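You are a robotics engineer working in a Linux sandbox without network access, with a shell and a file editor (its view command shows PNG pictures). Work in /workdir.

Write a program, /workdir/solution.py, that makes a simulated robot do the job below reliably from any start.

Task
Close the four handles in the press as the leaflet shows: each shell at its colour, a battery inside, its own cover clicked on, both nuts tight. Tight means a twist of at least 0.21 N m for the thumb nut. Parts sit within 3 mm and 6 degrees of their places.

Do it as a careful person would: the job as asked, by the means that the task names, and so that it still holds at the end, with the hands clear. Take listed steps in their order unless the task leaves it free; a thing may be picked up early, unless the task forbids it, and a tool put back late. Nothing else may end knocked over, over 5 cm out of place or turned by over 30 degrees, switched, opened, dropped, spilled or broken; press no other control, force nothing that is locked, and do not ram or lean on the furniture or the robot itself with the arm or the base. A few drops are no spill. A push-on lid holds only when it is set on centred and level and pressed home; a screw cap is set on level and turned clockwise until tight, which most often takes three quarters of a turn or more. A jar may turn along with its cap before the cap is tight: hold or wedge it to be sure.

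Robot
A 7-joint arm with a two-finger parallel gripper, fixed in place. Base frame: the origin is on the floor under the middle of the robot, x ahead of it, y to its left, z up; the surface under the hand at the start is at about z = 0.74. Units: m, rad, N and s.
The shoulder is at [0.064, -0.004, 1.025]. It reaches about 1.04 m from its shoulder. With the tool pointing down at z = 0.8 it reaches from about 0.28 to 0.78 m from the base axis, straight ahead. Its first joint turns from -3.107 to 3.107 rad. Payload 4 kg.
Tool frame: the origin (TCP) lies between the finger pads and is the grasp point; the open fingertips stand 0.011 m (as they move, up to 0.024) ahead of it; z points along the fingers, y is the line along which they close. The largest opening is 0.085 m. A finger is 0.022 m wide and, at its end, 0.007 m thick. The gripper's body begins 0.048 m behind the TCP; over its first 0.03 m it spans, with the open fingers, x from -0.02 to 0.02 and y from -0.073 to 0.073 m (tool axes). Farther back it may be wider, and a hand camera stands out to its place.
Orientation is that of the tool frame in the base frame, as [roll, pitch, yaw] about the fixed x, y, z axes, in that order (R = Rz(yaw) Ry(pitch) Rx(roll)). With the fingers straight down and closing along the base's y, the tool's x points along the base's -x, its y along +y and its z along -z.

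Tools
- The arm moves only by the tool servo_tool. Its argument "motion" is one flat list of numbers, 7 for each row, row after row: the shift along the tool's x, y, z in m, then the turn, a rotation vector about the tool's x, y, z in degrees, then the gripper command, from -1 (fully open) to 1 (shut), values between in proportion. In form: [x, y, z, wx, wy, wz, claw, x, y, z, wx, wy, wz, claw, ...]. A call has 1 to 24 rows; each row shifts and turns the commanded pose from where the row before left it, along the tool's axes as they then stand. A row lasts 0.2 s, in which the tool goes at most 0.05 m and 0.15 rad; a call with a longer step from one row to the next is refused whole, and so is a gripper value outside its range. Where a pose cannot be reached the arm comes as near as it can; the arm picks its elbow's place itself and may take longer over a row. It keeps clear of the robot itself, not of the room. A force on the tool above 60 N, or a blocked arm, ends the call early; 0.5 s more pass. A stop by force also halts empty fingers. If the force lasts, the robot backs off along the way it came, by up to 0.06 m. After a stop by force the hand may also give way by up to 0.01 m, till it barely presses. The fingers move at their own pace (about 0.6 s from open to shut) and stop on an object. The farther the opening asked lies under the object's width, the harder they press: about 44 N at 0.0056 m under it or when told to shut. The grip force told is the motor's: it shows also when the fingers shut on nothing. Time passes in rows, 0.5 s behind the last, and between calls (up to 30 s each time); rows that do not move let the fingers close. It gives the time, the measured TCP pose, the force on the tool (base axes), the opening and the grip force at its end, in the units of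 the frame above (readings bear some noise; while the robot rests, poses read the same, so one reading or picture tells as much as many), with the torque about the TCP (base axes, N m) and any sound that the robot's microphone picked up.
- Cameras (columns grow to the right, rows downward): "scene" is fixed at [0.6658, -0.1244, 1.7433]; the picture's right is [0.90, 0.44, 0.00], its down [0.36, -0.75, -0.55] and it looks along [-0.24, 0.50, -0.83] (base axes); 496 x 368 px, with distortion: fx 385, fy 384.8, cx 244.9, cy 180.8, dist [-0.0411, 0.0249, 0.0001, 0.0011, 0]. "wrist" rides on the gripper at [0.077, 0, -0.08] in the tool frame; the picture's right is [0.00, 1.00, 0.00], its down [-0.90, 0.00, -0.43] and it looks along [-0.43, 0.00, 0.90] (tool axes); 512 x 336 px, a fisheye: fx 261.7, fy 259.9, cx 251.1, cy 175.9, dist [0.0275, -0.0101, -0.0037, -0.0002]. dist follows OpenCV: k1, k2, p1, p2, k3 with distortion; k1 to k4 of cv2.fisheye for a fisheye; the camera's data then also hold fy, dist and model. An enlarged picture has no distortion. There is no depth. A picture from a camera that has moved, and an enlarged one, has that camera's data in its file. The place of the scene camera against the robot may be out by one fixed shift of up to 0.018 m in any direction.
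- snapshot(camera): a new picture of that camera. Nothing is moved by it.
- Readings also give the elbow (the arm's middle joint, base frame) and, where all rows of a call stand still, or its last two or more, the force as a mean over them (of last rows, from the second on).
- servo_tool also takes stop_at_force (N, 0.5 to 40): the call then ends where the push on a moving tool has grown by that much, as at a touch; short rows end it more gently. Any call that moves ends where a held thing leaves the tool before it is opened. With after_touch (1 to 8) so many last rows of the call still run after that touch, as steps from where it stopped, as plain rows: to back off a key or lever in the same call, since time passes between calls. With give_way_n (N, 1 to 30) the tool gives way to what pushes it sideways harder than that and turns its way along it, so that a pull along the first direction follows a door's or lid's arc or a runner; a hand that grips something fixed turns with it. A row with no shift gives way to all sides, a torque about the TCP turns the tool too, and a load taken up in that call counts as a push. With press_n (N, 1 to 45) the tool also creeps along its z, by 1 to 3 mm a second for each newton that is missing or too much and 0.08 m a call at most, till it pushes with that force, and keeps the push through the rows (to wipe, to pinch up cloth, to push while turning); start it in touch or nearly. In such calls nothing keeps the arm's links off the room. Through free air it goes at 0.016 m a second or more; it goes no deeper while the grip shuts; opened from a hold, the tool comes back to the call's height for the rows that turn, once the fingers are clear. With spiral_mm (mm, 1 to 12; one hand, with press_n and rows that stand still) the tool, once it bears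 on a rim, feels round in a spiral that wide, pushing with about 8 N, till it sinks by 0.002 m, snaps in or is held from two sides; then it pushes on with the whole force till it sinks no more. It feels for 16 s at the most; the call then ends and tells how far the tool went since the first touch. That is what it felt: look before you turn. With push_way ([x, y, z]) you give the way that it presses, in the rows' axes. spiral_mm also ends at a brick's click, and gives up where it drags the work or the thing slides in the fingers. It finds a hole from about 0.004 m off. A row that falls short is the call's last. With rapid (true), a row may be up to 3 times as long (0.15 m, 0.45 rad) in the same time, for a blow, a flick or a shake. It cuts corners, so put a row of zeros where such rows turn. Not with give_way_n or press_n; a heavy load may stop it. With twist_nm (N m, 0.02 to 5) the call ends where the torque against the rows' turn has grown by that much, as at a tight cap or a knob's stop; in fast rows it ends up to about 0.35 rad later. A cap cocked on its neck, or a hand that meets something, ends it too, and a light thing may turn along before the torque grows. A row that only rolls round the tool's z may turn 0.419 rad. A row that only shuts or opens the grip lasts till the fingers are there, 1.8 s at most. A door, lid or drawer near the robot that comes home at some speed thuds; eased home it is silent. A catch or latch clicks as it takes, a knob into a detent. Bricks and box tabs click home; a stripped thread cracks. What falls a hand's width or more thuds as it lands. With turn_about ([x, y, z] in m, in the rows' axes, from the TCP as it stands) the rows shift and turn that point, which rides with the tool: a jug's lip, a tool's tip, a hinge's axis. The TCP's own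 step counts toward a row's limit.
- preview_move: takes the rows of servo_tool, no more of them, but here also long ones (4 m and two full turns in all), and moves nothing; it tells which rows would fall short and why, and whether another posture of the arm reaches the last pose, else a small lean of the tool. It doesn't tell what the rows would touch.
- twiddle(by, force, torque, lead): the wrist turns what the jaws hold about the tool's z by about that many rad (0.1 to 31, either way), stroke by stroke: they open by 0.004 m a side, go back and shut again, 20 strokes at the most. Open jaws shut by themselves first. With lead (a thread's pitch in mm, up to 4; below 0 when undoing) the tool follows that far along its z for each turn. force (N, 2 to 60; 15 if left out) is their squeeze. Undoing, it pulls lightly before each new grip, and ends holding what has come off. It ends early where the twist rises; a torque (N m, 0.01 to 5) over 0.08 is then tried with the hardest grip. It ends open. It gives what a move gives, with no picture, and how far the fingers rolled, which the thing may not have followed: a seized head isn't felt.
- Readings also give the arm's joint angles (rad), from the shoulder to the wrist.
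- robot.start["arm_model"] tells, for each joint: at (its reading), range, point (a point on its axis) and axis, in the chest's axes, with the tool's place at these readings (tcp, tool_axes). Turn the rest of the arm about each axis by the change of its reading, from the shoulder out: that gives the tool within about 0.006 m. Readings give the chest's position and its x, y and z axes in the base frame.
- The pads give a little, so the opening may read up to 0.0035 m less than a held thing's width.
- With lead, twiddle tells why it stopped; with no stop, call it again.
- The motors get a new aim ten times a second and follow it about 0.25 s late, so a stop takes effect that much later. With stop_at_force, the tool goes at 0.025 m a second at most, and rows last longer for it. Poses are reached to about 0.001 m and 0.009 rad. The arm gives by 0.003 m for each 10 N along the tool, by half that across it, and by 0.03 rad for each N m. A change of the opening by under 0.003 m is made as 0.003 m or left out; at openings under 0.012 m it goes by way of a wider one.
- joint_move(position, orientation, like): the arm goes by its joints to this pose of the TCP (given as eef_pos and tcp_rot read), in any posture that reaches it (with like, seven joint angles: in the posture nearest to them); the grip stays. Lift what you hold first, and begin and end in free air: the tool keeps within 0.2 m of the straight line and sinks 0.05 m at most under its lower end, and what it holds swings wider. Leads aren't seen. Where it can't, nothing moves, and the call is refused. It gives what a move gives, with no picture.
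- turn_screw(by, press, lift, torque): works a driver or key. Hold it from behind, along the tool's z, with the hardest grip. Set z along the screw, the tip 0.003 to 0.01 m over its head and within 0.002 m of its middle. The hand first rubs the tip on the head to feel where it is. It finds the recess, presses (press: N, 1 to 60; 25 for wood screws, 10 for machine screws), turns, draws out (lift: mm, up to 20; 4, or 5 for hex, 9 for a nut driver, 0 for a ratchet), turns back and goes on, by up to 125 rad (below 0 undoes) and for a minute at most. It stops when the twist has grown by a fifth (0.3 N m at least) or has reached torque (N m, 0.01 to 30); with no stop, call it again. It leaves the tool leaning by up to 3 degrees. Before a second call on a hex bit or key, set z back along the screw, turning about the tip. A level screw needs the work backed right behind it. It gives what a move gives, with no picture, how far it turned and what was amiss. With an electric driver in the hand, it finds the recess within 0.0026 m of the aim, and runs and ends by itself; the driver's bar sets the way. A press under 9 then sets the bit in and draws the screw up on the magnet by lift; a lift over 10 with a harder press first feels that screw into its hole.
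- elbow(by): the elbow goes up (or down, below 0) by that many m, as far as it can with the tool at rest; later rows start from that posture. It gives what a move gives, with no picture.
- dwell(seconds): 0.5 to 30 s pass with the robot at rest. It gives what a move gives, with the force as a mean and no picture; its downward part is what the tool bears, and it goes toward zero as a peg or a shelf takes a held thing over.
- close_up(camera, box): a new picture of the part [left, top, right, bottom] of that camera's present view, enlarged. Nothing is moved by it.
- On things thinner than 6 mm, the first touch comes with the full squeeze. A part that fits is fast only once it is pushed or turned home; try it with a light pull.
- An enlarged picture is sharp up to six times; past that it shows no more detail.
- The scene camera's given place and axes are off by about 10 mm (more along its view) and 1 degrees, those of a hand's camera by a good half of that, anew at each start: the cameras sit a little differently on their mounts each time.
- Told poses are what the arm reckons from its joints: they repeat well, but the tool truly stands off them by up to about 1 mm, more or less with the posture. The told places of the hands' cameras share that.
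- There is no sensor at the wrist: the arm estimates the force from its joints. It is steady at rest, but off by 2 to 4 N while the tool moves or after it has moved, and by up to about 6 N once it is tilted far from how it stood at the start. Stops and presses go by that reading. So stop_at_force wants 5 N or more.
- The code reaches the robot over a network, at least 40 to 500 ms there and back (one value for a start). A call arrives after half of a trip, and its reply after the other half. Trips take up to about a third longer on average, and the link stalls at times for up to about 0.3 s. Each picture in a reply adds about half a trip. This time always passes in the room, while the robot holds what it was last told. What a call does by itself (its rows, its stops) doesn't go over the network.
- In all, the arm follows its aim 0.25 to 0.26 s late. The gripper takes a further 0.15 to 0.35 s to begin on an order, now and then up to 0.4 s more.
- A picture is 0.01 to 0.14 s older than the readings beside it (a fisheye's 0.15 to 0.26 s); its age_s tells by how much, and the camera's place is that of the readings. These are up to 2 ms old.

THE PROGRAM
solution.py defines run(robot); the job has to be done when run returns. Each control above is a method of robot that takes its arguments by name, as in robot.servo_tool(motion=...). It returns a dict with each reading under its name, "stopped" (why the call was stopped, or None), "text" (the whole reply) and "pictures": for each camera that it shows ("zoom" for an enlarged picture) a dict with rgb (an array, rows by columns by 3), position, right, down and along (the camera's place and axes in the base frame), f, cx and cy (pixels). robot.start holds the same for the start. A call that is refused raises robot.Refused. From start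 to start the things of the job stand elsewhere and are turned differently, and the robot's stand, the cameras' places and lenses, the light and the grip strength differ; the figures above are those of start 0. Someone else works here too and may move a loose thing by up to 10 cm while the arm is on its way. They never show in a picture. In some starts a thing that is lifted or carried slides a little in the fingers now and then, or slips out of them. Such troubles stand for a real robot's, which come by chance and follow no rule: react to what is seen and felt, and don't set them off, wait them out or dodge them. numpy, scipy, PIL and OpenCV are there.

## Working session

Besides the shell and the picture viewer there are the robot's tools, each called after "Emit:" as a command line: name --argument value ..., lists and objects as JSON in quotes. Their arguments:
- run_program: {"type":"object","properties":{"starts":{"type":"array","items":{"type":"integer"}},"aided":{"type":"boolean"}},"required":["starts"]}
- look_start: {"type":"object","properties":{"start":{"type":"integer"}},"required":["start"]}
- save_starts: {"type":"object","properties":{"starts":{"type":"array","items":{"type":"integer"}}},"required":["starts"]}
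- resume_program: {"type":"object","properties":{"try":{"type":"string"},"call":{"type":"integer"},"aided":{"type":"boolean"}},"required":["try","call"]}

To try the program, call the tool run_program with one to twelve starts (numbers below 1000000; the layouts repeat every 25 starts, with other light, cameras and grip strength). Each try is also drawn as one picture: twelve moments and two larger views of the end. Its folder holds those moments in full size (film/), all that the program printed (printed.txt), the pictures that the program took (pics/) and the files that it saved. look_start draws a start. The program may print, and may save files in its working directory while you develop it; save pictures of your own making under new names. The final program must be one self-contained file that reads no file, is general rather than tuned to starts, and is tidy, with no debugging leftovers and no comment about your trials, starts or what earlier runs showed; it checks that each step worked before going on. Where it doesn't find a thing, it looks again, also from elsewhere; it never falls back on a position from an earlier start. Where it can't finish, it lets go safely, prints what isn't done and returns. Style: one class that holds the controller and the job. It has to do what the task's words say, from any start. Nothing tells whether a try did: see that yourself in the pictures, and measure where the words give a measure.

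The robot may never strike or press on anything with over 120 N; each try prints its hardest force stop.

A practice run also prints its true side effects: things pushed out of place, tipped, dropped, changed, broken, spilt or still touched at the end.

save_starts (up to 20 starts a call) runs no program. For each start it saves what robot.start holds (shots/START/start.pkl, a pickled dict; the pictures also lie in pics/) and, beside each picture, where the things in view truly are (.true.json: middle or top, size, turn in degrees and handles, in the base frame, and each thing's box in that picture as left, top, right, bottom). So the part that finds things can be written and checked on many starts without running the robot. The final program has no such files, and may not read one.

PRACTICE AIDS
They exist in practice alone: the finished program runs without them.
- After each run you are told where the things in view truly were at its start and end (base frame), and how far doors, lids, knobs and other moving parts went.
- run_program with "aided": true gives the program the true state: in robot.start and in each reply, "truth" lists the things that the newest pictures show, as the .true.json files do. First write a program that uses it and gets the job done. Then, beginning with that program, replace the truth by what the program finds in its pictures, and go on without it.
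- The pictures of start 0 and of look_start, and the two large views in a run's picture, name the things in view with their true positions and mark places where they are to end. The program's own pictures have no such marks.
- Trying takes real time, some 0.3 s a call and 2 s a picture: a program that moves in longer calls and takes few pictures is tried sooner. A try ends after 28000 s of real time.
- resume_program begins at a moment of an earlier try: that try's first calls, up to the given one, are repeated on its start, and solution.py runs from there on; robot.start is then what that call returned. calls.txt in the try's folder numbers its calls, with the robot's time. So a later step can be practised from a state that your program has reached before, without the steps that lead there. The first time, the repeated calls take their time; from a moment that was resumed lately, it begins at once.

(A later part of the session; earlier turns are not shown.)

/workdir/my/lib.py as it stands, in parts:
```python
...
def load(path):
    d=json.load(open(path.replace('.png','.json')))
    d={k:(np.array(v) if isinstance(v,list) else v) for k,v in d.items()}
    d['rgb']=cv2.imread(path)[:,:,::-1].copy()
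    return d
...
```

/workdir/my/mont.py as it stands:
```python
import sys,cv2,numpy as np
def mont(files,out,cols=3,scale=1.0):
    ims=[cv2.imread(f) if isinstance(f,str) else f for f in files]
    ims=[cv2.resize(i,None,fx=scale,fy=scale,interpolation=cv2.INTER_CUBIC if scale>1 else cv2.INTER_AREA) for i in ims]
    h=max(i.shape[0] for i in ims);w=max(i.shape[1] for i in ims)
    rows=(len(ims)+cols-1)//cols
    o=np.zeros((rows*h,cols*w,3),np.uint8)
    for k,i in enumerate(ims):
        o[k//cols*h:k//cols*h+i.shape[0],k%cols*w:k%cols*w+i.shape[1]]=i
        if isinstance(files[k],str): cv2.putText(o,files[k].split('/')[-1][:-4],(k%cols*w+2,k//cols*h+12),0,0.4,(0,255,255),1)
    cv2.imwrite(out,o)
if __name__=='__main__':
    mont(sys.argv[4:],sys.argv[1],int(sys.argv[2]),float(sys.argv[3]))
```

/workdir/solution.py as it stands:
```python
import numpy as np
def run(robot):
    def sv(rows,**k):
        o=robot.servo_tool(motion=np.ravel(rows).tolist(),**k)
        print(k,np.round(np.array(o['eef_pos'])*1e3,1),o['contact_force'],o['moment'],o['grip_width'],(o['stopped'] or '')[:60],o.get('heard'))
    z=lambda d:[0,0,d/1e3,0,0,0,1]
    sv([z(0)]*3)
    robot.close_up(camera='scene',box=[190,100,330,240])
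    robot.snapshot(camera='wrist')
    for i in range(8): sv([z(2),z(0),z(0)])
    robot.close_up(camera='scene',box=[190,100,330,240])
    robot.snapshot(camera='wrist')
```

```bash
cd /workdir; cat src/g_job.py; cat my/dev_log.py; cat my/build.sh; cat my/dev.py; cat my/lg
```

```text
# ---------------------------------------------------------------- the controller and the job

class HandlePressJob:
    """Drives the robot through the leaflet's steps, checking each of them."""

    def __init__(self, robot):
        self.robot, self.state = robot, robot.start
        self.arm = arm_measures(robot.start)
        self.mount, self.bias = np.eye(4), np.zeros(3)
        self.aim = self.tool()
        self.camera = inv(self.aim) @ make_view(robot.start['pictures']['wrist']).told
        self.opening = FULLY_OPEN
        self.press = self.leaflet = self.held = None
        self.things, self.fixtures, self.table, self.nests = [], [], [], []
        self.snaps = 0

    # ------------------------------------------------------------ moving

    def tool(self):
        """The tool's measured pose."""
        T = pose(*1000 * np.array(self.state['eef_pos']) + self.bias)
        T[:3, :3] = Rotation.from_euler('xyz', self.state['tcp_rot']).as_matrix()
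        return T

    def width(self):
        return 1000 * self.state['grip_width']

    def servo(self, poses=(), rest=0, **options):
        """Takes the tool through poses, a row for each, and rests. Gives the reason if it was stopped."""
        chain = [self.aim, *poses]
        chain += chain[-1:] * rest
        claw = 1 - 2 * self.opening / FULLY_OPEN
        rows = [[*vector(inv(A) @ B) / [1000, 1000, 1000, 1, 1, 1], claw] for A, B in zip(chain, chain[1:])]
        for first in range(0, len(rows), 24):
            self.state = self.robot.servo_tool(motion=np.ravel(rows[first:first + 24]).tolist(), **options)
            self.snaps += 'snap' in str(self.state.get('heard'))
            if self.state['stopped']:
                self.aim = self.tool()
                return self.state['stopped']
        self.aim = chain[-1]
        return None

    def settle(self):
        """At rest in free air the commanded pose is where the tool is."""
        miss = vector(inv(self.aim) @ self.tool())
        if norm(miss[:3]) > 1.5 or norm(miss[3:]) > 0.7:
            self.aim = self.tool()

    def straight(self, T, rest=0, shift=ROW_SHIFT, **options):
        return self.servo(waypoints(route(self.arm, self.aim, T), shift), rest, **options)

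    def swing(self, T):
        """Goes to T by the joints, into the posture with the elbow up."""
        try:
            self.state = self.robot.joint_move(position=((T[:3, 3] - self.bias) / 1000).tolist(),
                                               orientation=Rotation.from_matrix(T[:3, :3]).as_euler('xyz').tolist(),
                                               like=joint_angles(self.arm, T).tolist())
        except self.robot.Refused:
            return False
        self.aim = T
        self.servo(rest=1)
        self.settle()
        return True

    def obstacles(self, but=None):
        return self.fixtures + [body(t.kind, t.pose) for t in self.things if t is not but and t.state != 'held']

    def moving_points(self):
        """Points on the hand and on what it holds."""
        if not self.held:
            return hand_points(self.opening, 8)
        x, y, z = KINDS[self.held.kind].size
        return np.vstack([hand_points(self.held.hold.width, 8),
                          moved(self.held.in_hand, lattice(-x / 2, x / 2, -y / 2, y / 2, 0, z, 8))])

    def over(self, T, least=APPROACH):
        """The lowest pose straight over T from which the hand and its load are free to travel."""
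        ground, points = height_map(self.press, self.obstacles(), 10), self.moving_points()
        while least < 130 and headroom(ground, raised(T, least), points) < 10 and reachable(self.arm, raised(T, least + 4), 0.1):
            least += 4
        return raised(T, least)

    def travel(self, T):
        """Goes to T through free air by the lowest way that clears all that is known."""
        ground, points = height_map(self.press, self.obstacles(), 10), self.moving_points()
        best = None
        for lift, pull in sorted(product((0, 20, 40, 70, 110), (0, 40, 90, 160)), key=sum):
            way = route(self.arm, self.aim, T, lift, pull)
            poses = waypoints(way, 10, 4)
            room = headroom(ground, np.array([self.aim, *poses]), points)
            lack = max(min(8, room[0] - 1, room[-1] - 1) - room.min(), 0) + np.sum(~reachable(self.arm, poses, 0.2))
            if best is None or lack < best[0]:
                best = lack, way
            if lack == 0:
                break
        stopped = self.servo(waypoints(best[1]), rest=2)
        if not stopped:
            self.settle()
        return stopped

    def set_fingers(self, opening):
        self.opening = opening
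        self.servo(rest=3)

    # ------------------------------------------------------------ looking

    def look(self, at=None):
        """A picture from the wrist, enlarged round these points if any."""
        if at is None:
            picture = self.robot.snapshot(camera='wrist')['pictures']['wrist']
        else:
            lens = self.robot.start['pictures']['wrist']
            uv = pixels(lens, moved(inv(self.tool() @ self.camera @ self.mount), at))
            limit = np.array(lens['rgb'].shape[1::-1])
            half = np.clip(np.ptp(uv, axis=0).max() / 2 + 12, 60, 145)
            centre = np.clip((uv.min(0) + uv.max(0)) / 2, half, limit - half)
            box = np.r_[centre - half, centre + half].astype(int).tolist()
            picture = self.robot.close_up(camera='wrist', box=box)['pictures']['zoom']
        view = make_view(picture, self.mount)
        view.tool = self.tool()
        grow = np.array([-1, 1, 0, 0, 0, 1])
        return without(view, [moved(view.tool, block(*b + grow)) for b in finger_blocks(self.width())])

    def viewpoint(self, target, distance, turn=0, pitch=15):
        """A reachable tool pose from which the wrist camera sees the target's origin clear of the fingers."""
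        sight = CAMERA_PLACE + distance * np.array([-np.sin(0.35), 0, np.cos(0.35)])
        poses = (pose(*target[:3, 3], rz=bearing(self.arm, target) + turn) @ pose(ry=-pitch - np.array([0, 5, -8, 10, -15, 18, 25, 35]))
                 @ DOWN @ pose(*-sight))
        return poses[reachable(self.arm, poses).argmax()]

    def look_from(self, *viewpoint):
        self.opening = FULLY_OPEN
        self.travel(self.viewpoint(*viewpoint))
        return self.look()

    def locate_press(self):
        """Finds the press and gives the wrist's picture of it from above."""
        level_with_plate = pose(z=TABLE_Z + PLATE_HEIGHT)
        guess = find_press(make_view(self.robot.start['pictures']['scene']), level_with_plate @ pose(400, 100), 650)
        sweep = [level_with_plate @ pose(rz=angle) @ pose(550) for angle in (45, 0, -45, 90, -90)]
        for target in ([] if guess is None else [guess]) + sweep:
            target = pose(*target[:2, 3], level_with_plate[2, 3])
            if self.swing(self.viewpoint(target, 370)):
                view = self.look()
                self.press = find_press(view, target, 330)
                if self.press is not None:
                    self.press[2, 3] = level_with_plate[2, 3]
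                    return view
        raise RuntimeError('the press was not found')

    def survey(self):
        """Finds the press, the true seat of the wrist camera, the leaflet and the loose things."""
        views = [self.locate_press()]
        self.fixtures = press_bodies(self.press) + leaflet_bodies(self.press @ pose(130, 0, -PLATE_HEIGHT))
        for spread in (1, 0.7, 1.2):
            for x, y, distance, turn, pitch in ((20, -330, 350, 0, 15), (0, -60, 210, -55, 0), (20, -50, 220, 0, 25),
                                                (0, 50, 200, 0, -5), (0, 60, 210, 55, 0), (20, 330, 350, 0, 15)):
                views.append(self.look_from(self.press @ pose(x, y * spread), distance, turn * spread, pitch))
            seat = calibrate(views, self.press)
            if seat:
                break
        else:
            raise RuntimeError('the press could not be measured')
        self.press, self.mount = seat.press, seat.mount
        self.align_readings(views)
        views = [remounted(view, self.mount) for view in views]
        self.nests = [Item(colour=colour, y=y, shell=self.press @ pose(0, y) @ SHELL_IN_NEST)
                      for colour, y in zip(read_labels(views, self.press), NEST_Y)]
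        self.leaflet = find_leaflet(views, self.press)
        if self.leaflet is not None:
            self.fixtures = press_bodies(self.press) + leaflet_bodies(self.leaflet)
            self.table += [moved(self.leaflet, LEAFLET[:2])]
        self.table += [moved(self.press, PLATE)]
        for view in (views[-1], views[1], views[0]):
            self.observe(view)

    def align_readings(self, views):
        """Finds the fixed shift between the told poses of the tool and those of its camera."""
        terms = np.vstack([np.c_[np.eye(3), view.tool[:3, :3]] for view in views])
        shifts = np.concatenate([view.told[:3, 3] - view.tool[:3, 3] for view in views])
        self.bias, self.camera[:3, 3] = np.linalg.lstsq(terms, shifts, rcond=None)[0].reshape(2, 3)
        self.aim = pose(*self.bias) @ self.aim

    def loose(self, kind):
        return [thing for thing in self.things if thing.kind == kind and thing.state == 'loose']

    def forget(self, thing):
        thing.state = 'gone'
        self.things = [t for t in self.things if t is not thing]

    def observe(self, view):
        """Brings the list of loose things up to date with what a picture shows."""
        fixed = [moved(self.press, PLATE)] + [body(t.kind, t.pose) for t in self.things if t.state == 'placed']
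        view = without(view, fixed + ([] if self.leaflet is None else [moved(self.leaflet, LEAFLET)]))
        for thing in [thing for kind in KINDS for thing in self.loose(kind)]:
            spec = KINDS[thing.kind]
            shown = edge_points(view, spec.shape, thing.pose).shown
            if shown > 0.3 and obliqueness(view, thing.pose) < 42:
                fit, blur = follow(view, thing), pixel_size(view, thing.pose) / shown ** 2
                if fit.share > 0.85 * spec.share:
                    if blur < 1.2 * thing.blur and thing.kind != 'bar':
                        thing.pose, thing.blur = fit.pose, blur
                elif shown > 0.6:
                    self.forget(thing)
        table_z = self.press[2, 3] - PLATE_HEIGHT
        reach = (view.pose[2, 3] - table_z) / -view.pose[2, 2]
        window = pose(*(view.pose[:2, 3] + reach * view.pose[:2, 2]), table_z)
        for kind in KINDS:
            if sum(thing.kind == kind and thing.state == 'placed' for thing in self.things) < KINDS[kind].count:
                rest = without(view, [body(t.kind, t.pose, 1) for t in self.things])
                for thing in find_things(rest, kind, window, min(0.9 * reach, 330)):
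                    self.take_note(thing)

    def take_note(self, thing):
        """Adds a thing that was newly seen, in place of what was known of it."""
        x, y, _ = moved(inv(self.press), thing.pose[:3, 3])[0]
        if not (-330 < x < 330 and abs(y) < 640):
            return
        for old in self.loose(thing.kind):
            if apart(old.pose, thing.pose) < 25 or thing.colour != 'black' and old.colour == thing.colour:
                self.forget(old)
        self.things.append(thing)
        self.table.append(body(thing.kind, thing.pose))
        if thing.kind == 'cover' and thing.pose[2, 3] > self.press[2, 3] - 5:
            self.fixtures += rest_bodies(thing.pose)

    def wanted(self, kind):
        """The loose things of a kind that have a place to go to."""
        return [thing for thing in self.loose(kind) if self.place_for(thing)]

    def search(self, kind):
        """Looks over the table from more and more sides until a wanted thing of this kind is seen."""
        spots = [self.press @ pose(x, y) for x, y in product((-150, 80), (-400, -140, 140, 400))]
        here = self.tool()
        spots = [pose(*here[:2, 3], self.press[2, 3])] + sorted(spots, key=lambda spot: apart(spot, here))
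        for (distance, turn), spot in product(((290, 0), (240, 40)), spots):
            self.observe(self.look_from(spot, distance, turn))
            if self.wanted(kind):
                return
        raise RuntimeError(f'a {kind} was not found')

    # ------------------------------------------------------------ planning

    def place_for(self, thing):
        """The open place that a thing belongs in, or None."""
        places = {
            'shell': [(nest, nest.shell) for nest in self.nests if nest.colour == thing.colour],
            'battery': [(nest, nest.shell @ BATTERY_IN_SHELL) for nest in self.nests],
            'cover': [(nest, nest.shell @ COVER_ON_SHELL) for nest in self.nests if nest.colour == thing.colour],
            'bar': [(None, self.press @ BAR_ON_STUDS)],
            'nut': [(None, self.press @ pose(x, y, NUT_ON_TIP)) for x, y in STUDS],
        }
        placed = [t for t in self.things if t.kind == thing.kind and t.state == 'placed']
        for nest, T in places[thing.kind]:
            if all(apart(t.pose, T) > 20 for t in placed):
                return Item(nest=nest, pose=T)
        return None

    def delivery(self, kind, place, hold, posts):
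        """The turn of its place into which a thing can be put with this hold, or None."""
        goals = alike(kind, place.pose)
        tools = release_pose(kind, goals, hold.pose)
        for k in np.argsort(twist_cost(self.arm, tools))[:3]:
            if workable(self.arm, tools[k]) and hand_clears(posts, tools[k], hold, hold.width + 8):
                return goals[k]
        return None

    def plan(self, thing):
        """The best hold on a thing, and the pose that it can be brought to with it, if any."""
        holds, place = grasps(thing.kind), self.place_for(thing)
        tools = thing.pose @ np.array([hold.pose for hold in holds])
        costs = np.array([hold.cost for hold in holds]) + twist_cost(self.arm, tools)
        for spoilt in thing.spoilt:
            costs += 3 * np.array([norm(vector(inv(spoilt) @ hold.pose)) < 7 for hold in holds])
        costs[~workable(self.arm, tools)] = np.inf
        grounds = [height_map(self.press, self.obstacles(but=thing), margin) for margin in (1, 2, 4, 7)]
        posts = height_map(self.press, press_bodies(self.press), 2)
        best = Item(cost=np.inf)
        for k in np.argsort(costs):
            if costs[k] >= best.cost:
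                break
            hold = holds[k]
            room = sum(1 for _ in takewhile(lambda ground: hand_clears(ground, tools[k], hold, hold.opening), grounds))
            cost = costs[k] + (np.inf, 9, 3.5, 0.7, 0)[room]
            if cost < best.cost:
                goal = self.delivery(thing.kind, place, hold, posts) if hold.final else None
                cost += 6 * (goal is None)
                if cost < best.cost:
                    best = Item(thing=thing, hold=hold, place=place, goal=goal, cost=cost)
< truncated lines 290-442 >
...ld
        kind = thing.kind
        entry, slack = {'shell': (38, 2.5), 'battery': (18, 2.5), 'cover': (12, 4.5), 'bar': (25, 3), 'nut': (4, 2.5)}[kind]
        for nudge in (0,) if kind == 'bar' else (0, 0, 0.8, -0.8):
            self.travel(self.over(release_pose(kind, goal, inv(thing.in_hand)), entry + 8))
            if not self.holding():
                return False
            view = self.look_at_place(kind, goal)
            if not self.measure_in_hand(view):
                return False
            hold = Item(pose=inv(thing.in_hand), width=thing.hold.width)
            T = release_pose(kind, self.press_shift(view) @ goal @ pose(nudge), hold.pose)
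            posts = height_map(self.press, press_bodies(self.press), 0)
            if not reachable(self.arm, T, 0.15) or not hand_clears(posts, raised(T, 1.5), hold, hold.width + 6):
                return False
            start = self.aim
            self.home_in(raised(T, entry))
            end = raised(self.aim, -entry - (0 if kind == 'battery' else 3))
            if kind == 'bar':
                turns = np.arange(24) * 45
                self.servo(raised(self.aim @ pose(rz=turns) @ pose(1.2) @ pose(rz=-turns), -2 - turns / 150))
            self.straight(end, stop_at_force=7 if kind == 'nut' else 11)
            if not self.holding():
                return False
            if self.tool()[2, 3] < T[2, 3] + slack:
                return True
            self.straight(raised(self.aim, start[2, 3] - self.aim[2, 3]), rest=1, shift=20)
            self.settle()
        return False

    def inspect(self, kind, goal):
        """Where a thing that should be at the goal is seen, as the press is known. None if it isn't seen."""
        view = self.look_at_place(kind, goal)
        shift, shape = self.press_shift(view), close_shape(kind)
        spread = np.array({'bar': (0, 1, 1.5, 0, 1, 0.5), 'nut': (0.15, 0.15, 1.5, 0, 0, 0)}.get(kind, (1.5, 1, 1.5, 1, 2, 1.5)))
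        fits = [fine_fit([view], shape, shift @ goal, spread, reaches=(6, 4, 3))]
        if fits[0].share < 0.8:
            start = rough_fit([view], shape, raised(shift @ goal, 6), 5 * spread, (6, 3, 1.5), 4000)
            fits.append(fine_fit([view], shape, start, 2 * spread, reaches=(6, 4, 3)))
        fit = max(fits, key=lambda fit: fit.share)
        return inv(shift) @ fit.pose if fit.share > 0.55 else None

    def sits(self, thing, goal, height=2.5):
        """Whether the thing is seen to sit in its place. Notes where it is."""
        T = self.inspect(thing.kind, goal)
        if T is None:
            self.forget(thing)
            return False
        thing.pose = T
        return apart(T, goal) < 2.8 and abs(T[2, 3] - goal[2, 3]) < height and slant(T) < 4

    # ------------------------------------------------------------ the steps of the leaflet

    def click(self, cover, goal):
        """Presses a cover home with the shut fingers. Tells whether it clicked."""
        T = goal @ pose(-8, 0, 6) @ DOWN @ pose(z=-fingertip(0))
        self.set_fingers(0)
        self.straight(raised(T, 10))
        self.straight(raised(T, -2), stop_at_force=7)
        for force in (18, 30, 45):
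            if not self.snaps:
                self.servo(rest=8, press_n=force)
        self.aim = self.tool()
        self.straight(raised(T, 75), rest=2)
        self.settle()
        return self.snaps > 0

    def turn_nut(self):
        """Turns the nut between the fingers for a minute at most and lifts the hand. Tells whether it grew tight."""
        self.state = self.robot.twiddle(by=31, force=15, torque=NUT_TORQUE, lead=1.25)
        tight = 'torque' in (self.state['stopped'] or '')
        self.opening, self.aim = 48, self.tool()
        self.straight(raised(self.aim, 45), shift=25)
        roll = np.degrees(self.state['joint angles'][6])
        self.servo(self.aim @ pose(rz=np.linspace(0, roll, 24)[1:]), rest=1)
        self.raise_elbow()
        return tight

    def tighten(self, nut, goal):
        """Screws a nut that stands on its stud down. Tells whether it is tight and seen to bear on the bar."""
        hold, tight = grasps('nut')[0], False
        tools = alike('nut', goal) @ hold.pose
        T = tools[twist_cost(self.arm, tools).argmin()]
        for _ in range(8):
            self.opening = hold.opening
            self.travel(self.over(T, 50))
            down = self.sits(nut, goal, 1.5)
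            if nut.state == 'gone' or tight and down:
                return down
            self.straight(raised(T, 30))
            self.straight(raised(T, max(nut.pose[2, 3] - goal[2, 3], 0) + 1), stop_at_force=12)
            tight = self.turn_nut()
        raise RuntimeError('a nut would not screw down')

    def fit_one(self, plan):
        """Takes one thing to its place, or to a spot from which it can be, and checks the outcome."""
        plan = self.take(plan)
        if not plan:
            return
        thing, goal = plan.thing, plan.goal
        self.snaps = 0
        if goal is None or not self.insert(goal):
            if self.held:
                self.set_aside()
            return
        if thing.kind == 'nut':
            thing.state, thing.pose, self.held = 'placed', goal, None
            self.turn_nut()
            done = self.tighten(thing, raised(goal, NUT_ON_BAR - NUT_ON_TIP))
        else:
            self.release(goal)
            done = self.sits(thing, goal, 4 if thing.kind in ('cover', 'bar') else 2.5)
            if done and thing.kind == 'cover':
                done = self.click(thing, goal)
        if done:
            thing.state = 'placed'
            if thing.kind == 'shell':
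                x, y = np.clip((inv(goal) @ thing.pose)[:2, 3], -0.7, 0.7)
                plan.place.nest.shell = goal @ pose(x, y)

    def missing(self, kind):
        return KINDS[kind].count - sum(thing.kind == kind and thing.state == 'placed' for thing in self.things)

    def fit_all(self, kind):
        for _ in range(4 * KINDS[kind].count + 6):
            if not self.missing(kind):
                return
            if not self.wanted(kind):
                self.search(kind)
            plan = min((self.plan(thing) for thing in self.wanted(kind)), key=lambda plan: plan.cost)
            if plan.cost == np.inf:
                raise RuntimeError(f'no hold was found on a {kind}')
            self.fit_one(plan)
        if self.missing(kind):
            raise RuntimeError(f'a {kind} could not be put in its place')

    def run(self):
        try:
            self.survey()
            for kind in KINDS:
                self.fit_all(kind)
            for nut in [thing for thing in self.things if thing.kind == 'nut' and thing.state == 'placed']:
                self.tighten(nut, level(nut.pose))
            print('Done: four handles are closed and clamped, and both nuts are tight.')
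        except (RuntimeError, self.robot.Refused) as trouble:
            print(f'Stopped, as {trouble}. Not done:', ', '.join(f'{self.missing(kind)} x {kind}' for kind in KINDS if self.missing(kind)))
            if self.held:
                self.set_aside()
        if self.press is not None:
            self.opening = FULLY_OPEN
            self.travel(self.viewpoint(self.press @ pose(-120), 300))


def run(robot):
    HandlePressJob(robot).run()


# ================= development logging (never part of the final program)
import time as _time, traceback as _tb, pickle as _pk
np.set_printoptions(precision=1, suppress=True, linewidth=200)
_log = open('log.txt', 'w')
_S = Item(n=0, t=0, depth=0, job=None, truth=None, cpu=0)
def L(*a):
    print(f'{_S.n:4d} {_S.t:6.1f} ' + '  ' * _S.depth + ' '.join(str(x) for x in a), file=_log, flush=True)
def _rel(T):
    j = _S.job
    if T is None: return None
    if j is None or j.press is None: return vector(T)
    P = inv(j.press) @ T
    if P[2, 2] < 0: P = P @ DOWN
    h = heading(P)
    return np.r_[P[:3, 3], vector(pose(rz=-h) @ P)[3:5], h]
def _s(x):
    if isinstance(x, np.ndarray) and x.shape == (4, 4): return str(_rel(x))
    if isinstance(x, Item):
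        if hasattr(x, 'lens'): return 'view'
        if hasattr(x, 'kind'): return f'<{x.colour} {x.kind} {x.state} {_rel(x.pose)}>'
        if hasattr(x, 'thing'): return f'plan({_s(x.thing)} hold={vector(x.hold.pose @ DOWN)} h={x.hold.height} open={x.hold.opening} goal={x.goal is not None} cost={x.cost:.1f})'
        if hasattr(x, 'cost'): return 'noplan'
    if isinstance(x, float): return f'{x:.2f}'
    return str(x)[:120]
class _Proxy:
    def __init__(s, r): s.r = r; s.start = r.start; s.Refused = r.Refused
    def __getattr__(s, name):
        f = getattr(s.r, name)
        def g(**k):
            try: o = f(**k)
            except Exception as e:
                _S.n += 1; L('REFUSED', name, str(e)[:300]); raise
            _S.n += 1; _S.t = o.get('time', _S.t)
            if o.get('truth'): _S.truth = o['truth']
            kk = {a: b for a, b in k.items() if a not in ('motion', 'position', 'orientation', 'like', 'camera')}
            if 'eef_pos' in o:
                T = pose(*1000 * np.array(o['eef_pos']) + _S.job.bias); T[:3, :3] = Rotation.from_euler('xyz', o['tcp_rot']).as_matrix()
                L('.', name[:5], len(k.get('motion', [])) // 7 or '', kk or '', _rel(T), f"w={1000*o['grip_width']:.1f} F={np.array(o['contact_force'])} q3={o['joint angles'][2]:.2f} q7={o['joint angles'][6]:.2f}",
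                  *[f'{a}={o[a]}' for a in o if o[a] is not None and a not in ('time','eef_pos','tcp_rot','contact_force','moment','grip_width','grip_force','joint angles','elbow','chest position','chest axes','text','pictures','truth',"joints allow a turn about the tool's z of",'mean force','stops so far')])
            else: L('.', name, kk or '')
            return o
        return g
def _wrap(name):
    f = getattr(HandlePressJob, name)
    def g(self, *a, **k):
        quiet = name in ('plan', 'holding', 'press_shift', 'free_spot', 'measure_in_hand', 'inspect', 'take_note', 'forget', 'observe')
        if not quiet: L('>', name, *map(_s, a))
        _S.depth += 1; t = _time.process_time()
        before = self.held.in_hand if name == 'measure_in_hand' else None
        try: o = f(self, *a, **k)
        finally: _S.depth -= 1
        t = f'({_time.process_time() - t:.1f}s)'
        if name == 'holding':
            if not o: L('! NOT HOLDING')
        elif name == 'press_shift': L('press_shift', vector(inv(self.press) @ o @ self.press))
        elif name == 'measure_in_hand':
            L('in_hand', o, 'change', vector(inv(before) @ self.held.in_hand), 'vs plan', vector(self.held.hold.pose @ self.held.in_hand), _last[0], t)
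            _draw(a[0], [(KINDS[self.held.kind].shape, a[0].tool @ self.held.in_hand)], 'hand')
        elif name == 'inspect':
            L('inspect', a[0], None if o is None else vector(inv(a[1]) @ o), _last[0], t)
            if o is not None: _draw(_last[1], [(KINDS[a[0]].shape, o)], 'seat')
        elif name in ('take_note', 'forget'): L(name, _s(a[0]))
        elif name == 'observe': L('observe', t, {k: len(self.loose(k)) for k in KINDS})
        else: L('<', name, _s(o), t)
        return o
    setattr(HandlePressJob, name, g)
_last = [None, None]
_ff = fine_fit
def fine_fit(views, *a, **k):
    o = _ff(views, *a, **k); _last[0] = f'share={o.share:.2f} shown={o.shown:.2f}'; _last[1] = views[0]
    return o
def _draw(v, items, tag):
    im = np.ascontiguousarray(v.lens['rgb'][:, :, ::-1]).copy()
    for shape, T in items:
        for P, c in shape:
            cv2.polylines(im, [np.int32(project(v, moved(T, outline(v, P, T, 3))) * 16)], True, (0, 0, 255), 1, cv2.LINE_AA, 4)
    cv2.imwrite(f'o_{_S.n:03d}_{tag}.jpg', im)
for _n in DEV_WRAP if 'DEV_WRAP' in globals() else ('survey search plan free_spot measure_bar take holding lose measure_in_hand press_shift release set_aside insert inspect sits click tighten fit_one home_in observe take_note forget swing').split():
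    if hasattr(HandlePressJob, _n): _wrap(_n)
def run(robot):
    job = HandlePressJob(_Proxy(robot)); _S.job = job
    try: job.run()
    except Exception:
        L(_tb.format_exc()); print(_tb.format_exc()[-600:])
    finally:
        L('press', None if job.press is None else vector(job.press), 'mount', vector(job.mount), 'bias', job.bias)
        for t in job.things: L(_s(t))
        _pk.dump({k: v for k, v in vars(job).items() if k not in ('robot', 'state')}, open('job.pkl', 'wb'))
#!/bin/sh
cd /workdir; if [ "$1" = final ]; then cat src/*.py > solution.py; else cat src/*.py my/dev_log.py > solution.py; fi; python3 -B -c "import ast;ast.parse(open('solution.py').read())"; wc -l solution.py
import sys,time,pickle,json,glob,re
sys.dont_write_bytecode=True
for f in sorted(glob.glob('/workdir/src/*.py')): exec(compile(open(f).read(),f,'exec'))
np.set_printoptions(precision=2,suppress=True,linewidth=190)
def truth(s):
    th={}
    for c in('scene','wrist'):
        for t in json.load(open(f'/workdir/shots/{s%25}/pics/000_{c}.true.json'))['things']: th[(t['name'],tuple(t['centre']))]=t
    o=[]
    for t in th.values():
        k=[k for k in KINDS if k in t['name'].replace('cover rest','')]
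        if k: o.append(Item(kind=k[0],name=t['name'],pose=pose(*np.array(t['centre'][:2])*1e3,t['foot_top_z'][0]*1e3,rz=t['yaw'])))
    return o
def fingers(v,tool,w):
    grow=np.array([-1,1,0,0,0,1]);return without(v,[moved(tool,block(*b+grow)) for b in finger_blocks(w)])
def draw(v,items,scale=2):
    im=cv2.resize(np.ascontiguousarray(v.lens['rgb'][:,:,::-1]),None,fx=scale,fy=scale,interpolation=cv2.INTER_CUBIC)
    h=cv2.resize(v.hidden,None,fx=scale,fy=scale,interpolation=cv2.INTER_NEAREST);im[h>0]=im[h>0]*0.7+np.array([60,0,0])
    for shape,T in items:
        for P,c in shape:
            uv=(project(v,moved(T,outline(v,P,T,3)))+0.5)*scale-0.5
            cv2.polylines(im,[np.int32(uv*16)],True,(0,0,255),1,cv2.LINE_AA,4)
    return im
from mont import mont
import os
def load_pic(f):
    p=json.load(open(f[:-4]+'.json')); p['rgb']=cv2.imread(f)[:,:,::-1].copy(); return p
def looks(run):
    """call number in log.txt -> picture file"""
    ns=[int(l.split()[0]) for l in open(f'/workdir/runs/{run}/log.txt') if ' . snapshot' in l or ' . close_up' in l]
    fs=sorted((f for f in glob.glob(f'/workdir/runs/{run}/pics/*.png') if not os.path.basename(f).startswith('000')),key=lambda f:int(os.path.basename(f).split('_')[0]))
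    assert len(ns)==len(fs),(len(ns),len(fs))
    return dict(zip(ns,fs))
def job(run): return Item(**pickle.load(open(f'/workdir/runs/{run}/job.pkl','rb')))
def view_at(run,n): return make_view(load_pic(looks(run)[n]),job(run).mount)
#!/bin/sh
# lg run from to [grep pattern]
awk -v a=$2 -v b=$3 '$1>=a && $1<=b' /workdir/runs/$1/log.txt | grep -v '< plan\|snapshot\|close_up\|> take\|< take plan\|release\|home_in\|> sits\|< fit_one' | grep -e "${4:-.}" | sed 's/stopped=stopped in row [0-9]*: the force on the tool changed.*/TOUCH/; s/  */ /g' | cut -c1-${W:-190}
```

```bash
cd /workdir; sed -n 286,446p src/g_job.py
```

```text
                goal = self.delivery(thing.kind, place, hold, posts) if hold.final else None
                cost += 6 * (goal is None)
                if cost < best.cost:
                    best = Item(thing=thing, hold=hold, place=place, goal=goal, cost=cost)
        return best

    def free_spot(self, thing):
        """A spot on the table where the held thing can be set down and then be taken in a better hold."""
        x, y, turn = np.meshgrid(np.arange(-260, 140, 15), np.arange(-510, 511, 15), np.arange(0, 360, 20))
        spots = self.press @ pose(x.ravel(), y.ravel(), -PLATE_HEIGHT, rz=turn.ravel())
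        hold = Item(pose=inv(thing.in_hand), width=thing.hold.width)
        again = next(hold for hold in grasps(thing.kind) if hold.height > 0)
        spots = spots[workable(self.arm, spots @ hold.pose) & workable(self.arm, raised(spots @ again.pose, 25))]
        known = cv2.convexHull(np.float32(np.vstack(self.table)[:, :2]))
        costs = (norm(spots[:, :2, 3] - thing.pose[:2, 3], axis=1) / 200 + norm(spots[:, :2, 3] - self.press[:2, 3], axis=1) / 300
                 + twist_cost(self.arm, spots @ hold.pose) + twist_cost(self.arm, spots @ again.pose))
        spots = spots[np.argsort(costs)]
        length, width, _ = KINDS[thing.kind].size
        foot = lattice(-length / 2, length / 2, -width / 2, width / 2, 1, 1, 10)
        for margin, overhang in ((12, 0), (8, 10), (5, 20), (3, 30)):
            ground = height_map(self.press, self.obstacles(), margin)
            for spot in spots[headroom(ground, spots, foot) > 0]:
                if (all(cv2.pointPolygonTest(known, corner[:2].tolist(), True) > -overhang for corner in body(thing.kind, spot))
                        and hand_clears(ground, spot @ hold.pose, hold, hold.width + 12)
                        and hand_clears(ground, spot @ again.pose, again, again.opening)):
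                    return spot
        return None

    # ------------------------------------------------------------ taking and putting

    def raise_elbow(self):
        """Brings the elbow back up if it has drifted to the side."""
        if abs(self.state['joint angles'][2]) > 0.4:
            self.state = self.robot.elbow(by=0.3)
            self.servo(rest=1)
            self.settle()

    def home_in(self, T):
        """Goes to T and corrects the commanded pose by what the readings show to be missing."""
        self.straight(T, rest=2, shift=15)
        for _ in range(4):
            miss = vector(inv(self.tool()) @ T)
            if norm(miss[:2]) < 0.35 and abs(miss[5]) < (0.1 if self.held.kind == 'bar' else 0.5):
                break
            self.servo([self.aim @ pose(*0.8 * miss)], rest=2)

    def take(self, plan):
        """Looks at a thing from close by, grips and lifts it. Gives the plan that was followed, or None."""
        thing = plan.thing
        self.opening = max(plan.hold.opening, 56)
        toward_hole = pose(HOLE_IN_SIGHT if thing.kind == 'bar' else 0)
        if self.travel(self.over(thing.pose @ plan.hold.pose @ toward_hole)):
            return None
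        self.raise_elbow()
        view = self.look()
        self.observe(view)
        fit = follow(view, thing)
        if (thing.state != 'loose' or fit.share < 0.8 * KINDS[thing.kind].share
                or thing.kind == 'bar' and not colour_of(view, 'bar', fit.pose)):
            self.forget(thing)
            return None
        thing.pose = fit.pose
        plan = self.plan(thing)
        if plan.cost == np.inf:
            return None
        hold, T = plan.hold, thing.pose @ plan.hold.pose
        start = self.over(T)
        if norm(vector(inv(self.aim) @ start)) > 12:
            self.travel(start)
        if abs(self.opening - hold.opening) > 8:
            self.set_fingers(hold.opening)
        self.opening = hold.opening
        thing.spoilt.append(hold.pose)
        self.straight(raised(T, KINDS[thing.kind].size[2] - hold.height + 8), rest=1)
        self.straight(T, stop_at_force=12)
        if self.tool()[2, 3] < T[2, 3] + 3:
            self.set_fingers(0)
            if abs(self.width() - hold.width) < 3.5:
                x, _, z = (inv(T) @ self.tool())[:3, 3]
                thing.state, thing.hold, thing.in_hand, self.held = 'held', hold, pose(-x, 0, -z) @ inv(hold.pose), thing
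                self.straight(self.over(T, 35), shift=20)
                return plan if self.holding() else None
            self.set_fingers(hold.opening)
        self.straight(start, rest=1)
        self.settle()
        return None

    def holding(self):
        """Whether the thing is still in the fingers. If not, it is forgotten and the hand gets clear."""
        if self.held and (abs(self.width() - self.held.hold.width) > 4 or 'left' in (self.state['stopped'] or '')):
            self.lose()
        return self.held is not None

    def lose(self):
        self.forget(self.held)
        self.held = None
        self.set_fingers(min(self.width() + 10, FULLY_OPEN))
        self.straight(self.over(self.aim, 20))
        self.observe(self.look_from(pose(*self.tool()[:2, 3], self.press[2, 3]), 250))

    def measure_in_hand(self, view):
        """Measures how the held thing sits in the fingers. Tells whether it was made out."""
        thing, pivot = self.held, self.held.hold.pose @ pose(z=fingertip(self.held.hold.width) - 6)
        shape, T = close_shape(thing.kind), view.tool @ thing.in_hand
        along, turn = float(thing.kind != 'bar'), float(thing.kind != 'nut')
        spread = np.array([3 * along, 0.5, 2, 0.7, 3, 0.7 * turn])
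        fits = [fine_fit([view], shape, T, spread, reaches=(6, 4, 3), pivot=pivot)]
        if fits[0].share < 0.85:
            for wide in (1, 2.5):
                start = rough_fit([view], shape, T, wide * np.array([6 * along, 0.4, 4, 0, 8, 0.4 * turn]), (6, 3, 1.5), 3000, pivot)
                fits.append(fine_fit([view], shape, start, spread, reaches=(6, 4, 3), pivot=pivot))
        fit = max(fits, key=lambda fit: fit.share)
        if fit.share > 0.55:
            thing.in_hand = inv(view.tool) @ fit.pose
        return fit.share > 0.55

    def press_shift(self, view):
        """How far the press seems shifted from this posture, as a pose to put before what is known of it."""
        near = [body(t.kind, view.tool @ t.in_hand if t.state == 'held' else t.pose, 1) for t in self.things]
        fit = fine_fit([without(view, near)], PRESS, self.press, [0.7, 0.7, 0.5, 0, 0, 0.15], reaches=(5, 3, 2.5))
        return fit.pose @ inv(self.press) if fit.share > 0.6 and apart(fit.pose, self.press) < 3 else np.eye(4)

    def look_at_place(self, kind, goal):
        around = moved(level(goal), lattice(-45, 45, -45, 45, 0, 0, 45))
        return self.look(np.vstack([around] + ([body(kind, self.tool() @ self.held.in_hand)] if self.held else [])
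                                   + [body(kind, goal)]))

    def release(self, T, gap=8):
        """Opens the fingers on the held thing, which is then at T, and lifts the hand clear."""
        thing, self.held = self.held, None
        thing.state, thing.pose, thing.spoilt = 'loose', T, []
        self.set_fingers(thing.hold.width + gap)
        self.straight(self.over(self.aim, 45), rest=2, shift=25)
        self.settle()

    def set_aside(self):
        """Sets the held thing down on a free spot of the table."""
        thing = self.held
        spot = self.free_spot(thing)
        if spot is None:
            spot = level(thing.pose)
        self.travel(self.over(spot @ inv(thing.in_hand), 25))
        if not self.holding():
            return
        self.measure_in_hand(self.look(body(thing.kind, self.tool() @ thing.in_hand)))
        T = spot @ inv(thing.in_hand)
        if not reachable(self.arm, T, 0.15) or slant(T @ inv(self.aim)) > 12:
            T = pose(*spot[:3, 3] - (self.aim @ thing.in_hand)[:3, 3]) @ self.aim
        self.straight(raised(T, 20))
        self.straight(raised(T, -4), stop_at_force=7)
        if self.holding():
            self.release(spot, 12)
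            thing.blur = np.inf

    def insert(self, goal):
        """Brings the held thing into its place, feeling for the bottom. Tells whether it got there."""
        thing = self.held
        kind = thing.kind
        entry, slack = {'shell': (38, 2.5), 'battery': (18, 2.5), 'cover': (12, 4.5), 'bar': (25, 3), 'nut': (4, 2.5)}[kind]
        for nudge in (0,) if kind == 'bar' else (0, 0, 0.8, -0.8):
            self.travel(self.over(release_pose(kind, goal, inv(thing.in_hand)), entry + 8))
```

```bash
cd /workdir; ls runs; ls runs/012_start1 runs/012_start1/pics; cat runs/012_start1/printed.txt | head -40; tail -30 solution.py; cat my/mont.py
```

```text
002_start1
003_start1
004_start2
005_start2
006_start2
007_start2
008_start2
009_start0
009_start1
009_start10
009_start3
009_start4
009_start9
010_start0
010_start2
011_start1
011_start3
011_start4
011_start5
011_start6
011_start7
011_start8
011_start9
012_start1
runs/012_start1:
calls.txt
film
film.png
pics
printed.txt
solution.py

runs/012_start1/pics:
295_zoom.json
295_zoom.png
296_wrist.json
296_wrist.png
305_zoom.json
305_zoom.png
306_wrist.json
306_wrist.png
{} [444.2 403.8 828.4] [-1.3, 1.2, -1.2] [-0.28, -0.37, 0.1] 0.022  None
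{} [444.4 404.  828.4] [-1.0, 1.1, 3.8] [-0.2, -0.39, 0.02] 0.022  None
{} [444.3 403.9 828.4] [-0.6, 1.2, 6.5] [-0.13, -0.33, 0.06] 0.022  None
{} [444.4 404.  828.4] [-2.6, 0.3, 10.2] [-0.19, -0.32, 0.03] 0.022  None
{} [444.3 403.9 828.4] [-2.1, -0.6, 13.1] [-0.15, -0.26, 0.07] 0.022  None
{} [444.4 404.  828.4] [-4.1, -1.6, 16.7] [-0.21, -0.24, 0.04] 0.022  None
{} [444.3 403.9 828.4] [-3.7, -2.5, 19.6] [-0.22, -0.23, 0.07] 0.022  None
{} [444.4 404.  828.4] [-5.7, -3.5, 23.3] [-0.23, -0.18, 0.06] 0.022  None
{} [444.4 404.  828.4] [-5.2, -4.5, 26.3] [-0.23, -0.15, 0.09] 0.022  None
import numpy as np
def run(robot):
    def sv(rows,**k):
        o=robot.servo_tool(motion=np.ravel(rows).tolist(),**k)
        print(k,np.round(np.array(o['eef_pos'])*1e3,1),o['contact_force'],o['moment'],o['grip_width'],(o['stopped'] or '')[:60],o.get('heard'))
    z=lambda d:[0,0,d/1e3,0,0,0,1]
    sv([z(0)]*3)
    robot.close_up(camera='scene',box=[190,100,330,240])
    robot.snapshot(camera='wrist')
    for i in range(8): sv([z(2),z(0),z(0)])
    robot.close_up(camera='scene',box=[190,100,330,240])
    robot.snapshot(camera='wrist')
import sys,cv2,numpy as np
def mont(files,out,cols=3,scale=1.0):
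    ims=[cv2.imread(f) if isinstance(f,str) else f for f in files]
    ims=[cv2.resize(i,None,fx=scale,fy=scale,interpolation=cv2.INTER_CUBIC if scale>1 else cv2.INTER_AREA) for i in ims]
    h=max(i.shape[0] for i in ims);w=max(i.shape[1] for i in ims)
    rows=(len(ims)+cols-1)//cols
    o=np.zeros((rows*h,cols*w,3),np.uint8)
    for k,i in enumerate(ims):
        o[k//cols*h:k//cols*h+i.shape[0],k%cols*w:k%cols*w+i.shape[1]]=i
        if isinstance(files[k],str): cv2.putText(o,files[k].split('/')[-1][:-4],(k%cols*w+2,k//cols*h+12),0,0.4,(0,255,255),1)
    cv2.imwrite(out,o)
if __name__=='__main__':
    mont(sys.argv[4:],sys.argv[1],int(sys.argv[2]),float(sys.argv[3]))
```

```bash
cd /workdir; python3 my/mont.py /tmp/m.png 2 1.3 runs/012_start1/pics/295_zoom.png runs/012_start1/pics/296_wrist.png runs/012_start1/pics/305_zoom.png runs/012_start1/pics/306_wrist.png; my/lg 011_start1 236 256
```

```text
 236 425.4 . servo 6 [ -1.8 105.6 114.5 -0.2 0.4 0.2] w=0.0 F=[0.4 1.3 0.3] q3=0.06 q7=-0.17
 236 425.4 < click True (0.0s)
 236 425.4 > fit_one plan(<red bar loose [-226.9 138.1 -13.6 0. 0. 92.4]> hold=[ 0. 0. 28.9 -0. 0. 0. ] h=5 open=42 goal=True cost=0.4)
 237 429.2 . servo 16 [-229.6 219.1 75.2 -0.2 -0.1 92.1] w=56.1 F=[-1.4 0.8 0.1] q3=-0.39 q7=0.69
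 238 429.2 observe (1.0s) {'shell': 0, 'battery': 0, 'cover': 0, 'bar': 1, 'nut': 1}
 239 432.1 . servo 6 [-227.6 138.6 73.9 -0.2 -0.1 92.1] w=56.1 F=[-0.6 0.2 0.7] q3=-0.38 q7=0.87
 240 433.6 . servo 3 [-227.6 138.6 74. -0.2 -0.1 91.6] w=42.0 F=[-0.8 0.5 1. ] q3=-0.37 q7=0.86
 241 435.0 . servo 4 [-227.9 139.2 34.3 -0.1 -0.1 91.6] w=42.0 F=[-0.3 0. 1.1] q3=-0.31 q7=0.81
 242 436.4 . servo 3 {'stop_at_force': 12} [-227.6 139. 14.1 -0.1 -0.1 91.6] w=42.0 F=[0.7 1.1 1.8] q3=-0.28 q7=0.78
 243 438.2 . servo 3 [-227.7 138.9 14. -0.1 -0.1 91.7] w=22.0 F=[0. 0.3 1.5] q3=-0.28 q7=0.78
 244 439.6 . servo 4 [-227.7 138.8 48.7 -0.1 -0.1 91.6] w=22.0 F=[-0.7 1.8 -2.2] q3=-0.34 q7=0.82
 244 439.6 > insert [-4. 0. 34. 0. 0. 90.]
 245 442.3 . servo 10 [-4.1 1. 98.8 0.1 -0.1 89.8] w=22.0 F=[-1.3 0.3 -2.4] q3=-0.38 q7=1.32
 246 442.3 in_hand True change [-0. 0.1 0.3 -0. 0.2 0.2] vs plan [-1.2 0.1 1.2 -0. 0.2 0.2] share=1.00 shown=0.28 (0.0s)
 246 442.3 press_shift [ 0.1 -0.1 0.5 0. 0. 0. ]
 247 444.1 . servo 5 [-4.3 1.5 86.7 0.1 -0.1 89.8] w=22.0 F=[-0.7 0.2 -4.1] q3=-0.37 q7=1.31
 248 445.3 . servo 3 [-4.2 1.4 86.9 0.1 -0.1 89.8] w=22.0 F=[-0.6 0.2 -4.2] q3=-0.37 q7=1.31
 249 446.5 . servo 3 [-3.2 0.8 87.2 -0.1 -0.4 89.5] w=22.0 F=[-0.1 1.4 -3.6] q3=-0.38 q7=1.31
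 250 447.7 . servo 3 [-4.2 1. 87.1 -0.1 -0.4 89.5] w=22.0 F=[ 0.8 1.7 -2.7] q3=-0.38 q7=1.31
 251 448.9 . servo 3 [-4. 0.8 87.6 0.3 -0. 90. ] w=22.0 F=[ 0. 0.4 -2.6] q3=-0.38 q7=1.32
 252 454.3 . servo 24 [-4.2 1.6 78.8 0.3 0. 89.9] w=22.0 F=[ 0.1 1.8 -2.1] q3=-0.37 q7=1.31
 253 455.6 . servo 3 {'stop_at_force': 11} [-4. 1.4 75.4 0.1 0. 90. ] w=22.0 F=[-1.5 1.1 -0.4] q3=-0.37 q7=1.31 TOUCH
 254 457.0 . servo 4 [-4.1 1.6 99.1 0.1 0. 90. ] w=22.0 F=[-1.2 1.4 -3.6] q3=-0.38 q7=1.32
 254 457.0 < insert False (0.2s)
 254 457.0 > set_aside
 254 457.0 < free_spot [-125. 150. -13.6 0. 0. 60. ] (0.3s)
 255 459.8 . servo 9 [-125. 151.1 38.6 -0.2 -0. 60. ] w=22.0 F=[-0.4 0.3 -2.3] q3=-0.22 q7=0.48
 256 459.8 in_hand True change [-0. -0.2 -2.4 0.1 0.1 -0.3] vs plan [-1.2 -0.2 -1.2 0. 0.3 -0. ] share=1.00 shown=0.30 (0.0s)
```

View /tmp/m.png

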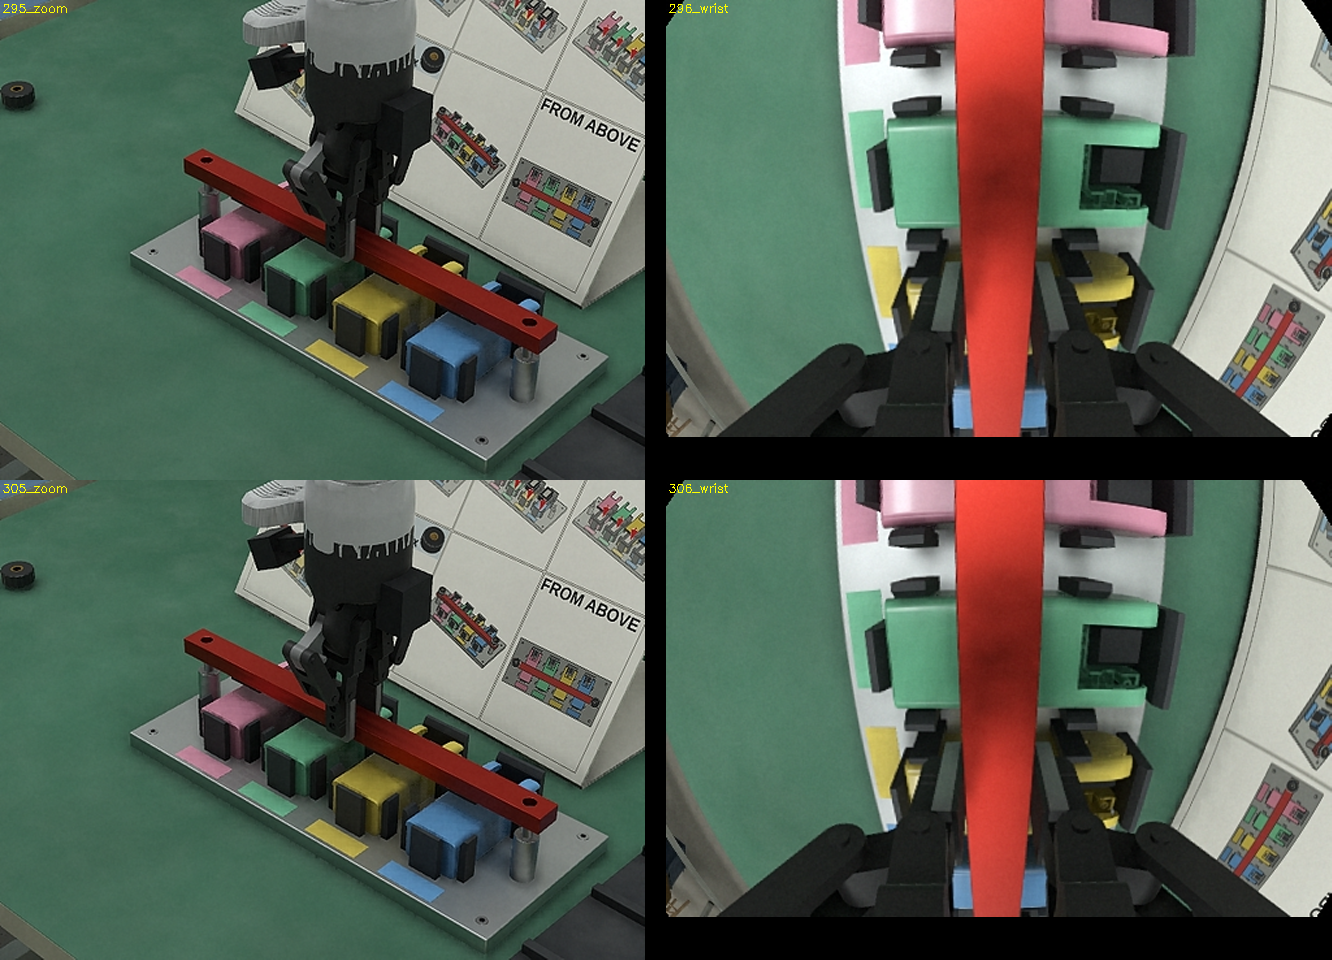

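```bash
cd /workdir; python3 - <<'E'
import json
for c in('scene',):
    for t in json.load(open(f'shots/1/pics/000_{c}.true.json'))['things']:
        if 'press' in t['name'] or 'bar' in t['name'] or 'stud' in t['name']: print(t)
E
tail -22 runs/011_start1/log.txt | grep press | tail -1
cat > solution.py <<'E'
import numpy as np
def run(robot):
    def sv(rows,**k):
        o=robot.servo_tool(motion=np.ravel(rows).tolist(),**k)
        print(k,round(o['time'],1),np.round(np.array(o['eef_pos'])*1e3,1),np.round(np.degrees(o['tcp_rot']),2),o['contact_force'],o['moment'],o['grip_width'],(o['stopped'] or '')[:200],o.get('heard'))
        for t in o.get('truth',[]):
            if 'bar' in t['name']: print('   ',t['centre'],t['yaw'],t.get('foot_top_z'))
    z=lambda d:[0,0,d/1e3,0,0,0,1]
    sv([z(0)]*3)
    sv([z(0)]*3,press_n=10,spiral_mm=4)
    sv([z(0)]*3)
E
```

```text
{'name': 'clamp bar', 'centre': [0.19, 0.344, 0.748], 'size': [0.348, 0.022, 0.017], 'yaw': -43.0, 'tilt': 0, 'foot_top_z': [0.74, 0.757], 'box': [125, 177, 222, 243]}
 468  806.9 press [448.  404.7 753.3   0.    0.   45. ] mount [-2.1  6.3  6.3  0.6  0.1  0.1] bias [ 0.  -0.7  0.3]
```

Emit:
resume_program --try "011_start1" --call 253 --aided true

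```text
start 1: the program ran to its end; ended at 464 s after 3 calls; force stops 0; side effects: cp bar is still touched; picture: runs/013_start1/film.png
truly, at the start (base frame, m): pink handle shell middle [0.252, 0.599, 0.754], turned 29.0 degrees; battery pack middle [0.248, 0.421, 0.752], turned -26.0 degrees; green handle shell middle [0.165, 0.488, 0.754], turned -77.0 degrees; battery pack middle [0.324, 0.382, 0.752], turned 53.0 degrees; yellow handle shell middle [0.253, 0.735, 0.754], turned 62.0 degrees; battery pack middle [0.383, 0.324, 0.752], turned 47.0 degrees; blue handle shell middle [0.077, 0.662, 0.754], turned 166.0 degrees; battery pack middle [0.455, 0.217, 0.752], turned -59.0 degrees; clamp bar middle [0.19, 0.344, 0.748], turned -43.0 degrees; pink handle cover middle [0.597, 0.126, 0.756], turned 43.0 degrees; green handle cover middle [0.702, 0.224, 0.756], turned 43.0 degrees; yellow handle cover middle [0.545, 0.182, 0.756], turned 43.0 degrees; blue handle cover middle [0.65, 0.28, 0.756], turned 43.0 degrees; thumb nut middle [0.141, 0.763, 0.748], turned -151.0 degrees; thumb nut middle [0.609, 0.008, 0.748], turned 14.0 degrees
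truly, at the end (base frame, m): pink handle shell middle [0.381, 0.487, 0.767], turned 45.0 degrees; green handle shell middle [0.43, 0.437, 0.767], turned 45.0 degrees; yellow handle shell middle [0.48, 0.388, 0.767], turned 45.0 degrees; blue handle shell middle [0.529, 0.338, 0.767], turned 45.0 degrees; clamp bar middle [0.447, 0.403, 0.796], turned -45.0 degrees; pink handle cover middle [0.38, 0.486, 0.784], turned 45.0 degrees; green handle cover middle [0.429, 0.436, 0.784], turned 45.0 degrees; yellow handle cover middle [0.479, 0.387, 0.784], turned 45.0 degrees; blue handle cover middle [0.528, 0.337, 0.784], turned 45.0 degrees; thumb nut middle [0.141, 0.763, 0.748], turned -151.0 degrees; thumb nut middle [0.609, 0.008, 0.748], turned 14.0 degrees; leaflet middle [0.564, 0.629, 0.873], turned -50.0 degrees; cover rest middle [0.625, 0.204, 0.746], turned -47.0 degrees
{} 456.8 [444.2 403.8 828.4] [-179.91    0.    134.99] [-1.3, 1.2, -1.2] [-0.28, -0.37, 0.1] 0.022  None
    [0.445, 0.404, 0.81] -45.0 [0.802, 0.819]
{'press_n': 10, 'spiral_mm': 4} 462.9 [445.5 402.5 814.2] [1.7997e+02 1.1000e-01 1.3510e+02] [-0.8, 0.7, -1.3] [-0.31, -0.15, 0.18] 0.022 stopped in row 3: it sank and bears again, or is held from two sides; the commanded pose is now the measured one None
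    [0.447, 0.403, 0.796] -45.0 [0.787, 0.804]
{} 464.1 [445.7 402.8 814.2] [1.7997e+02 1.1000e-01 1.3510e+02] [-0.2, 0.6, -2.8] [-0.17, -0.07, 0.24] 0.022  None
    [0.447, 0.403, 0.796] -45.0 [0.787, 0.804]
```

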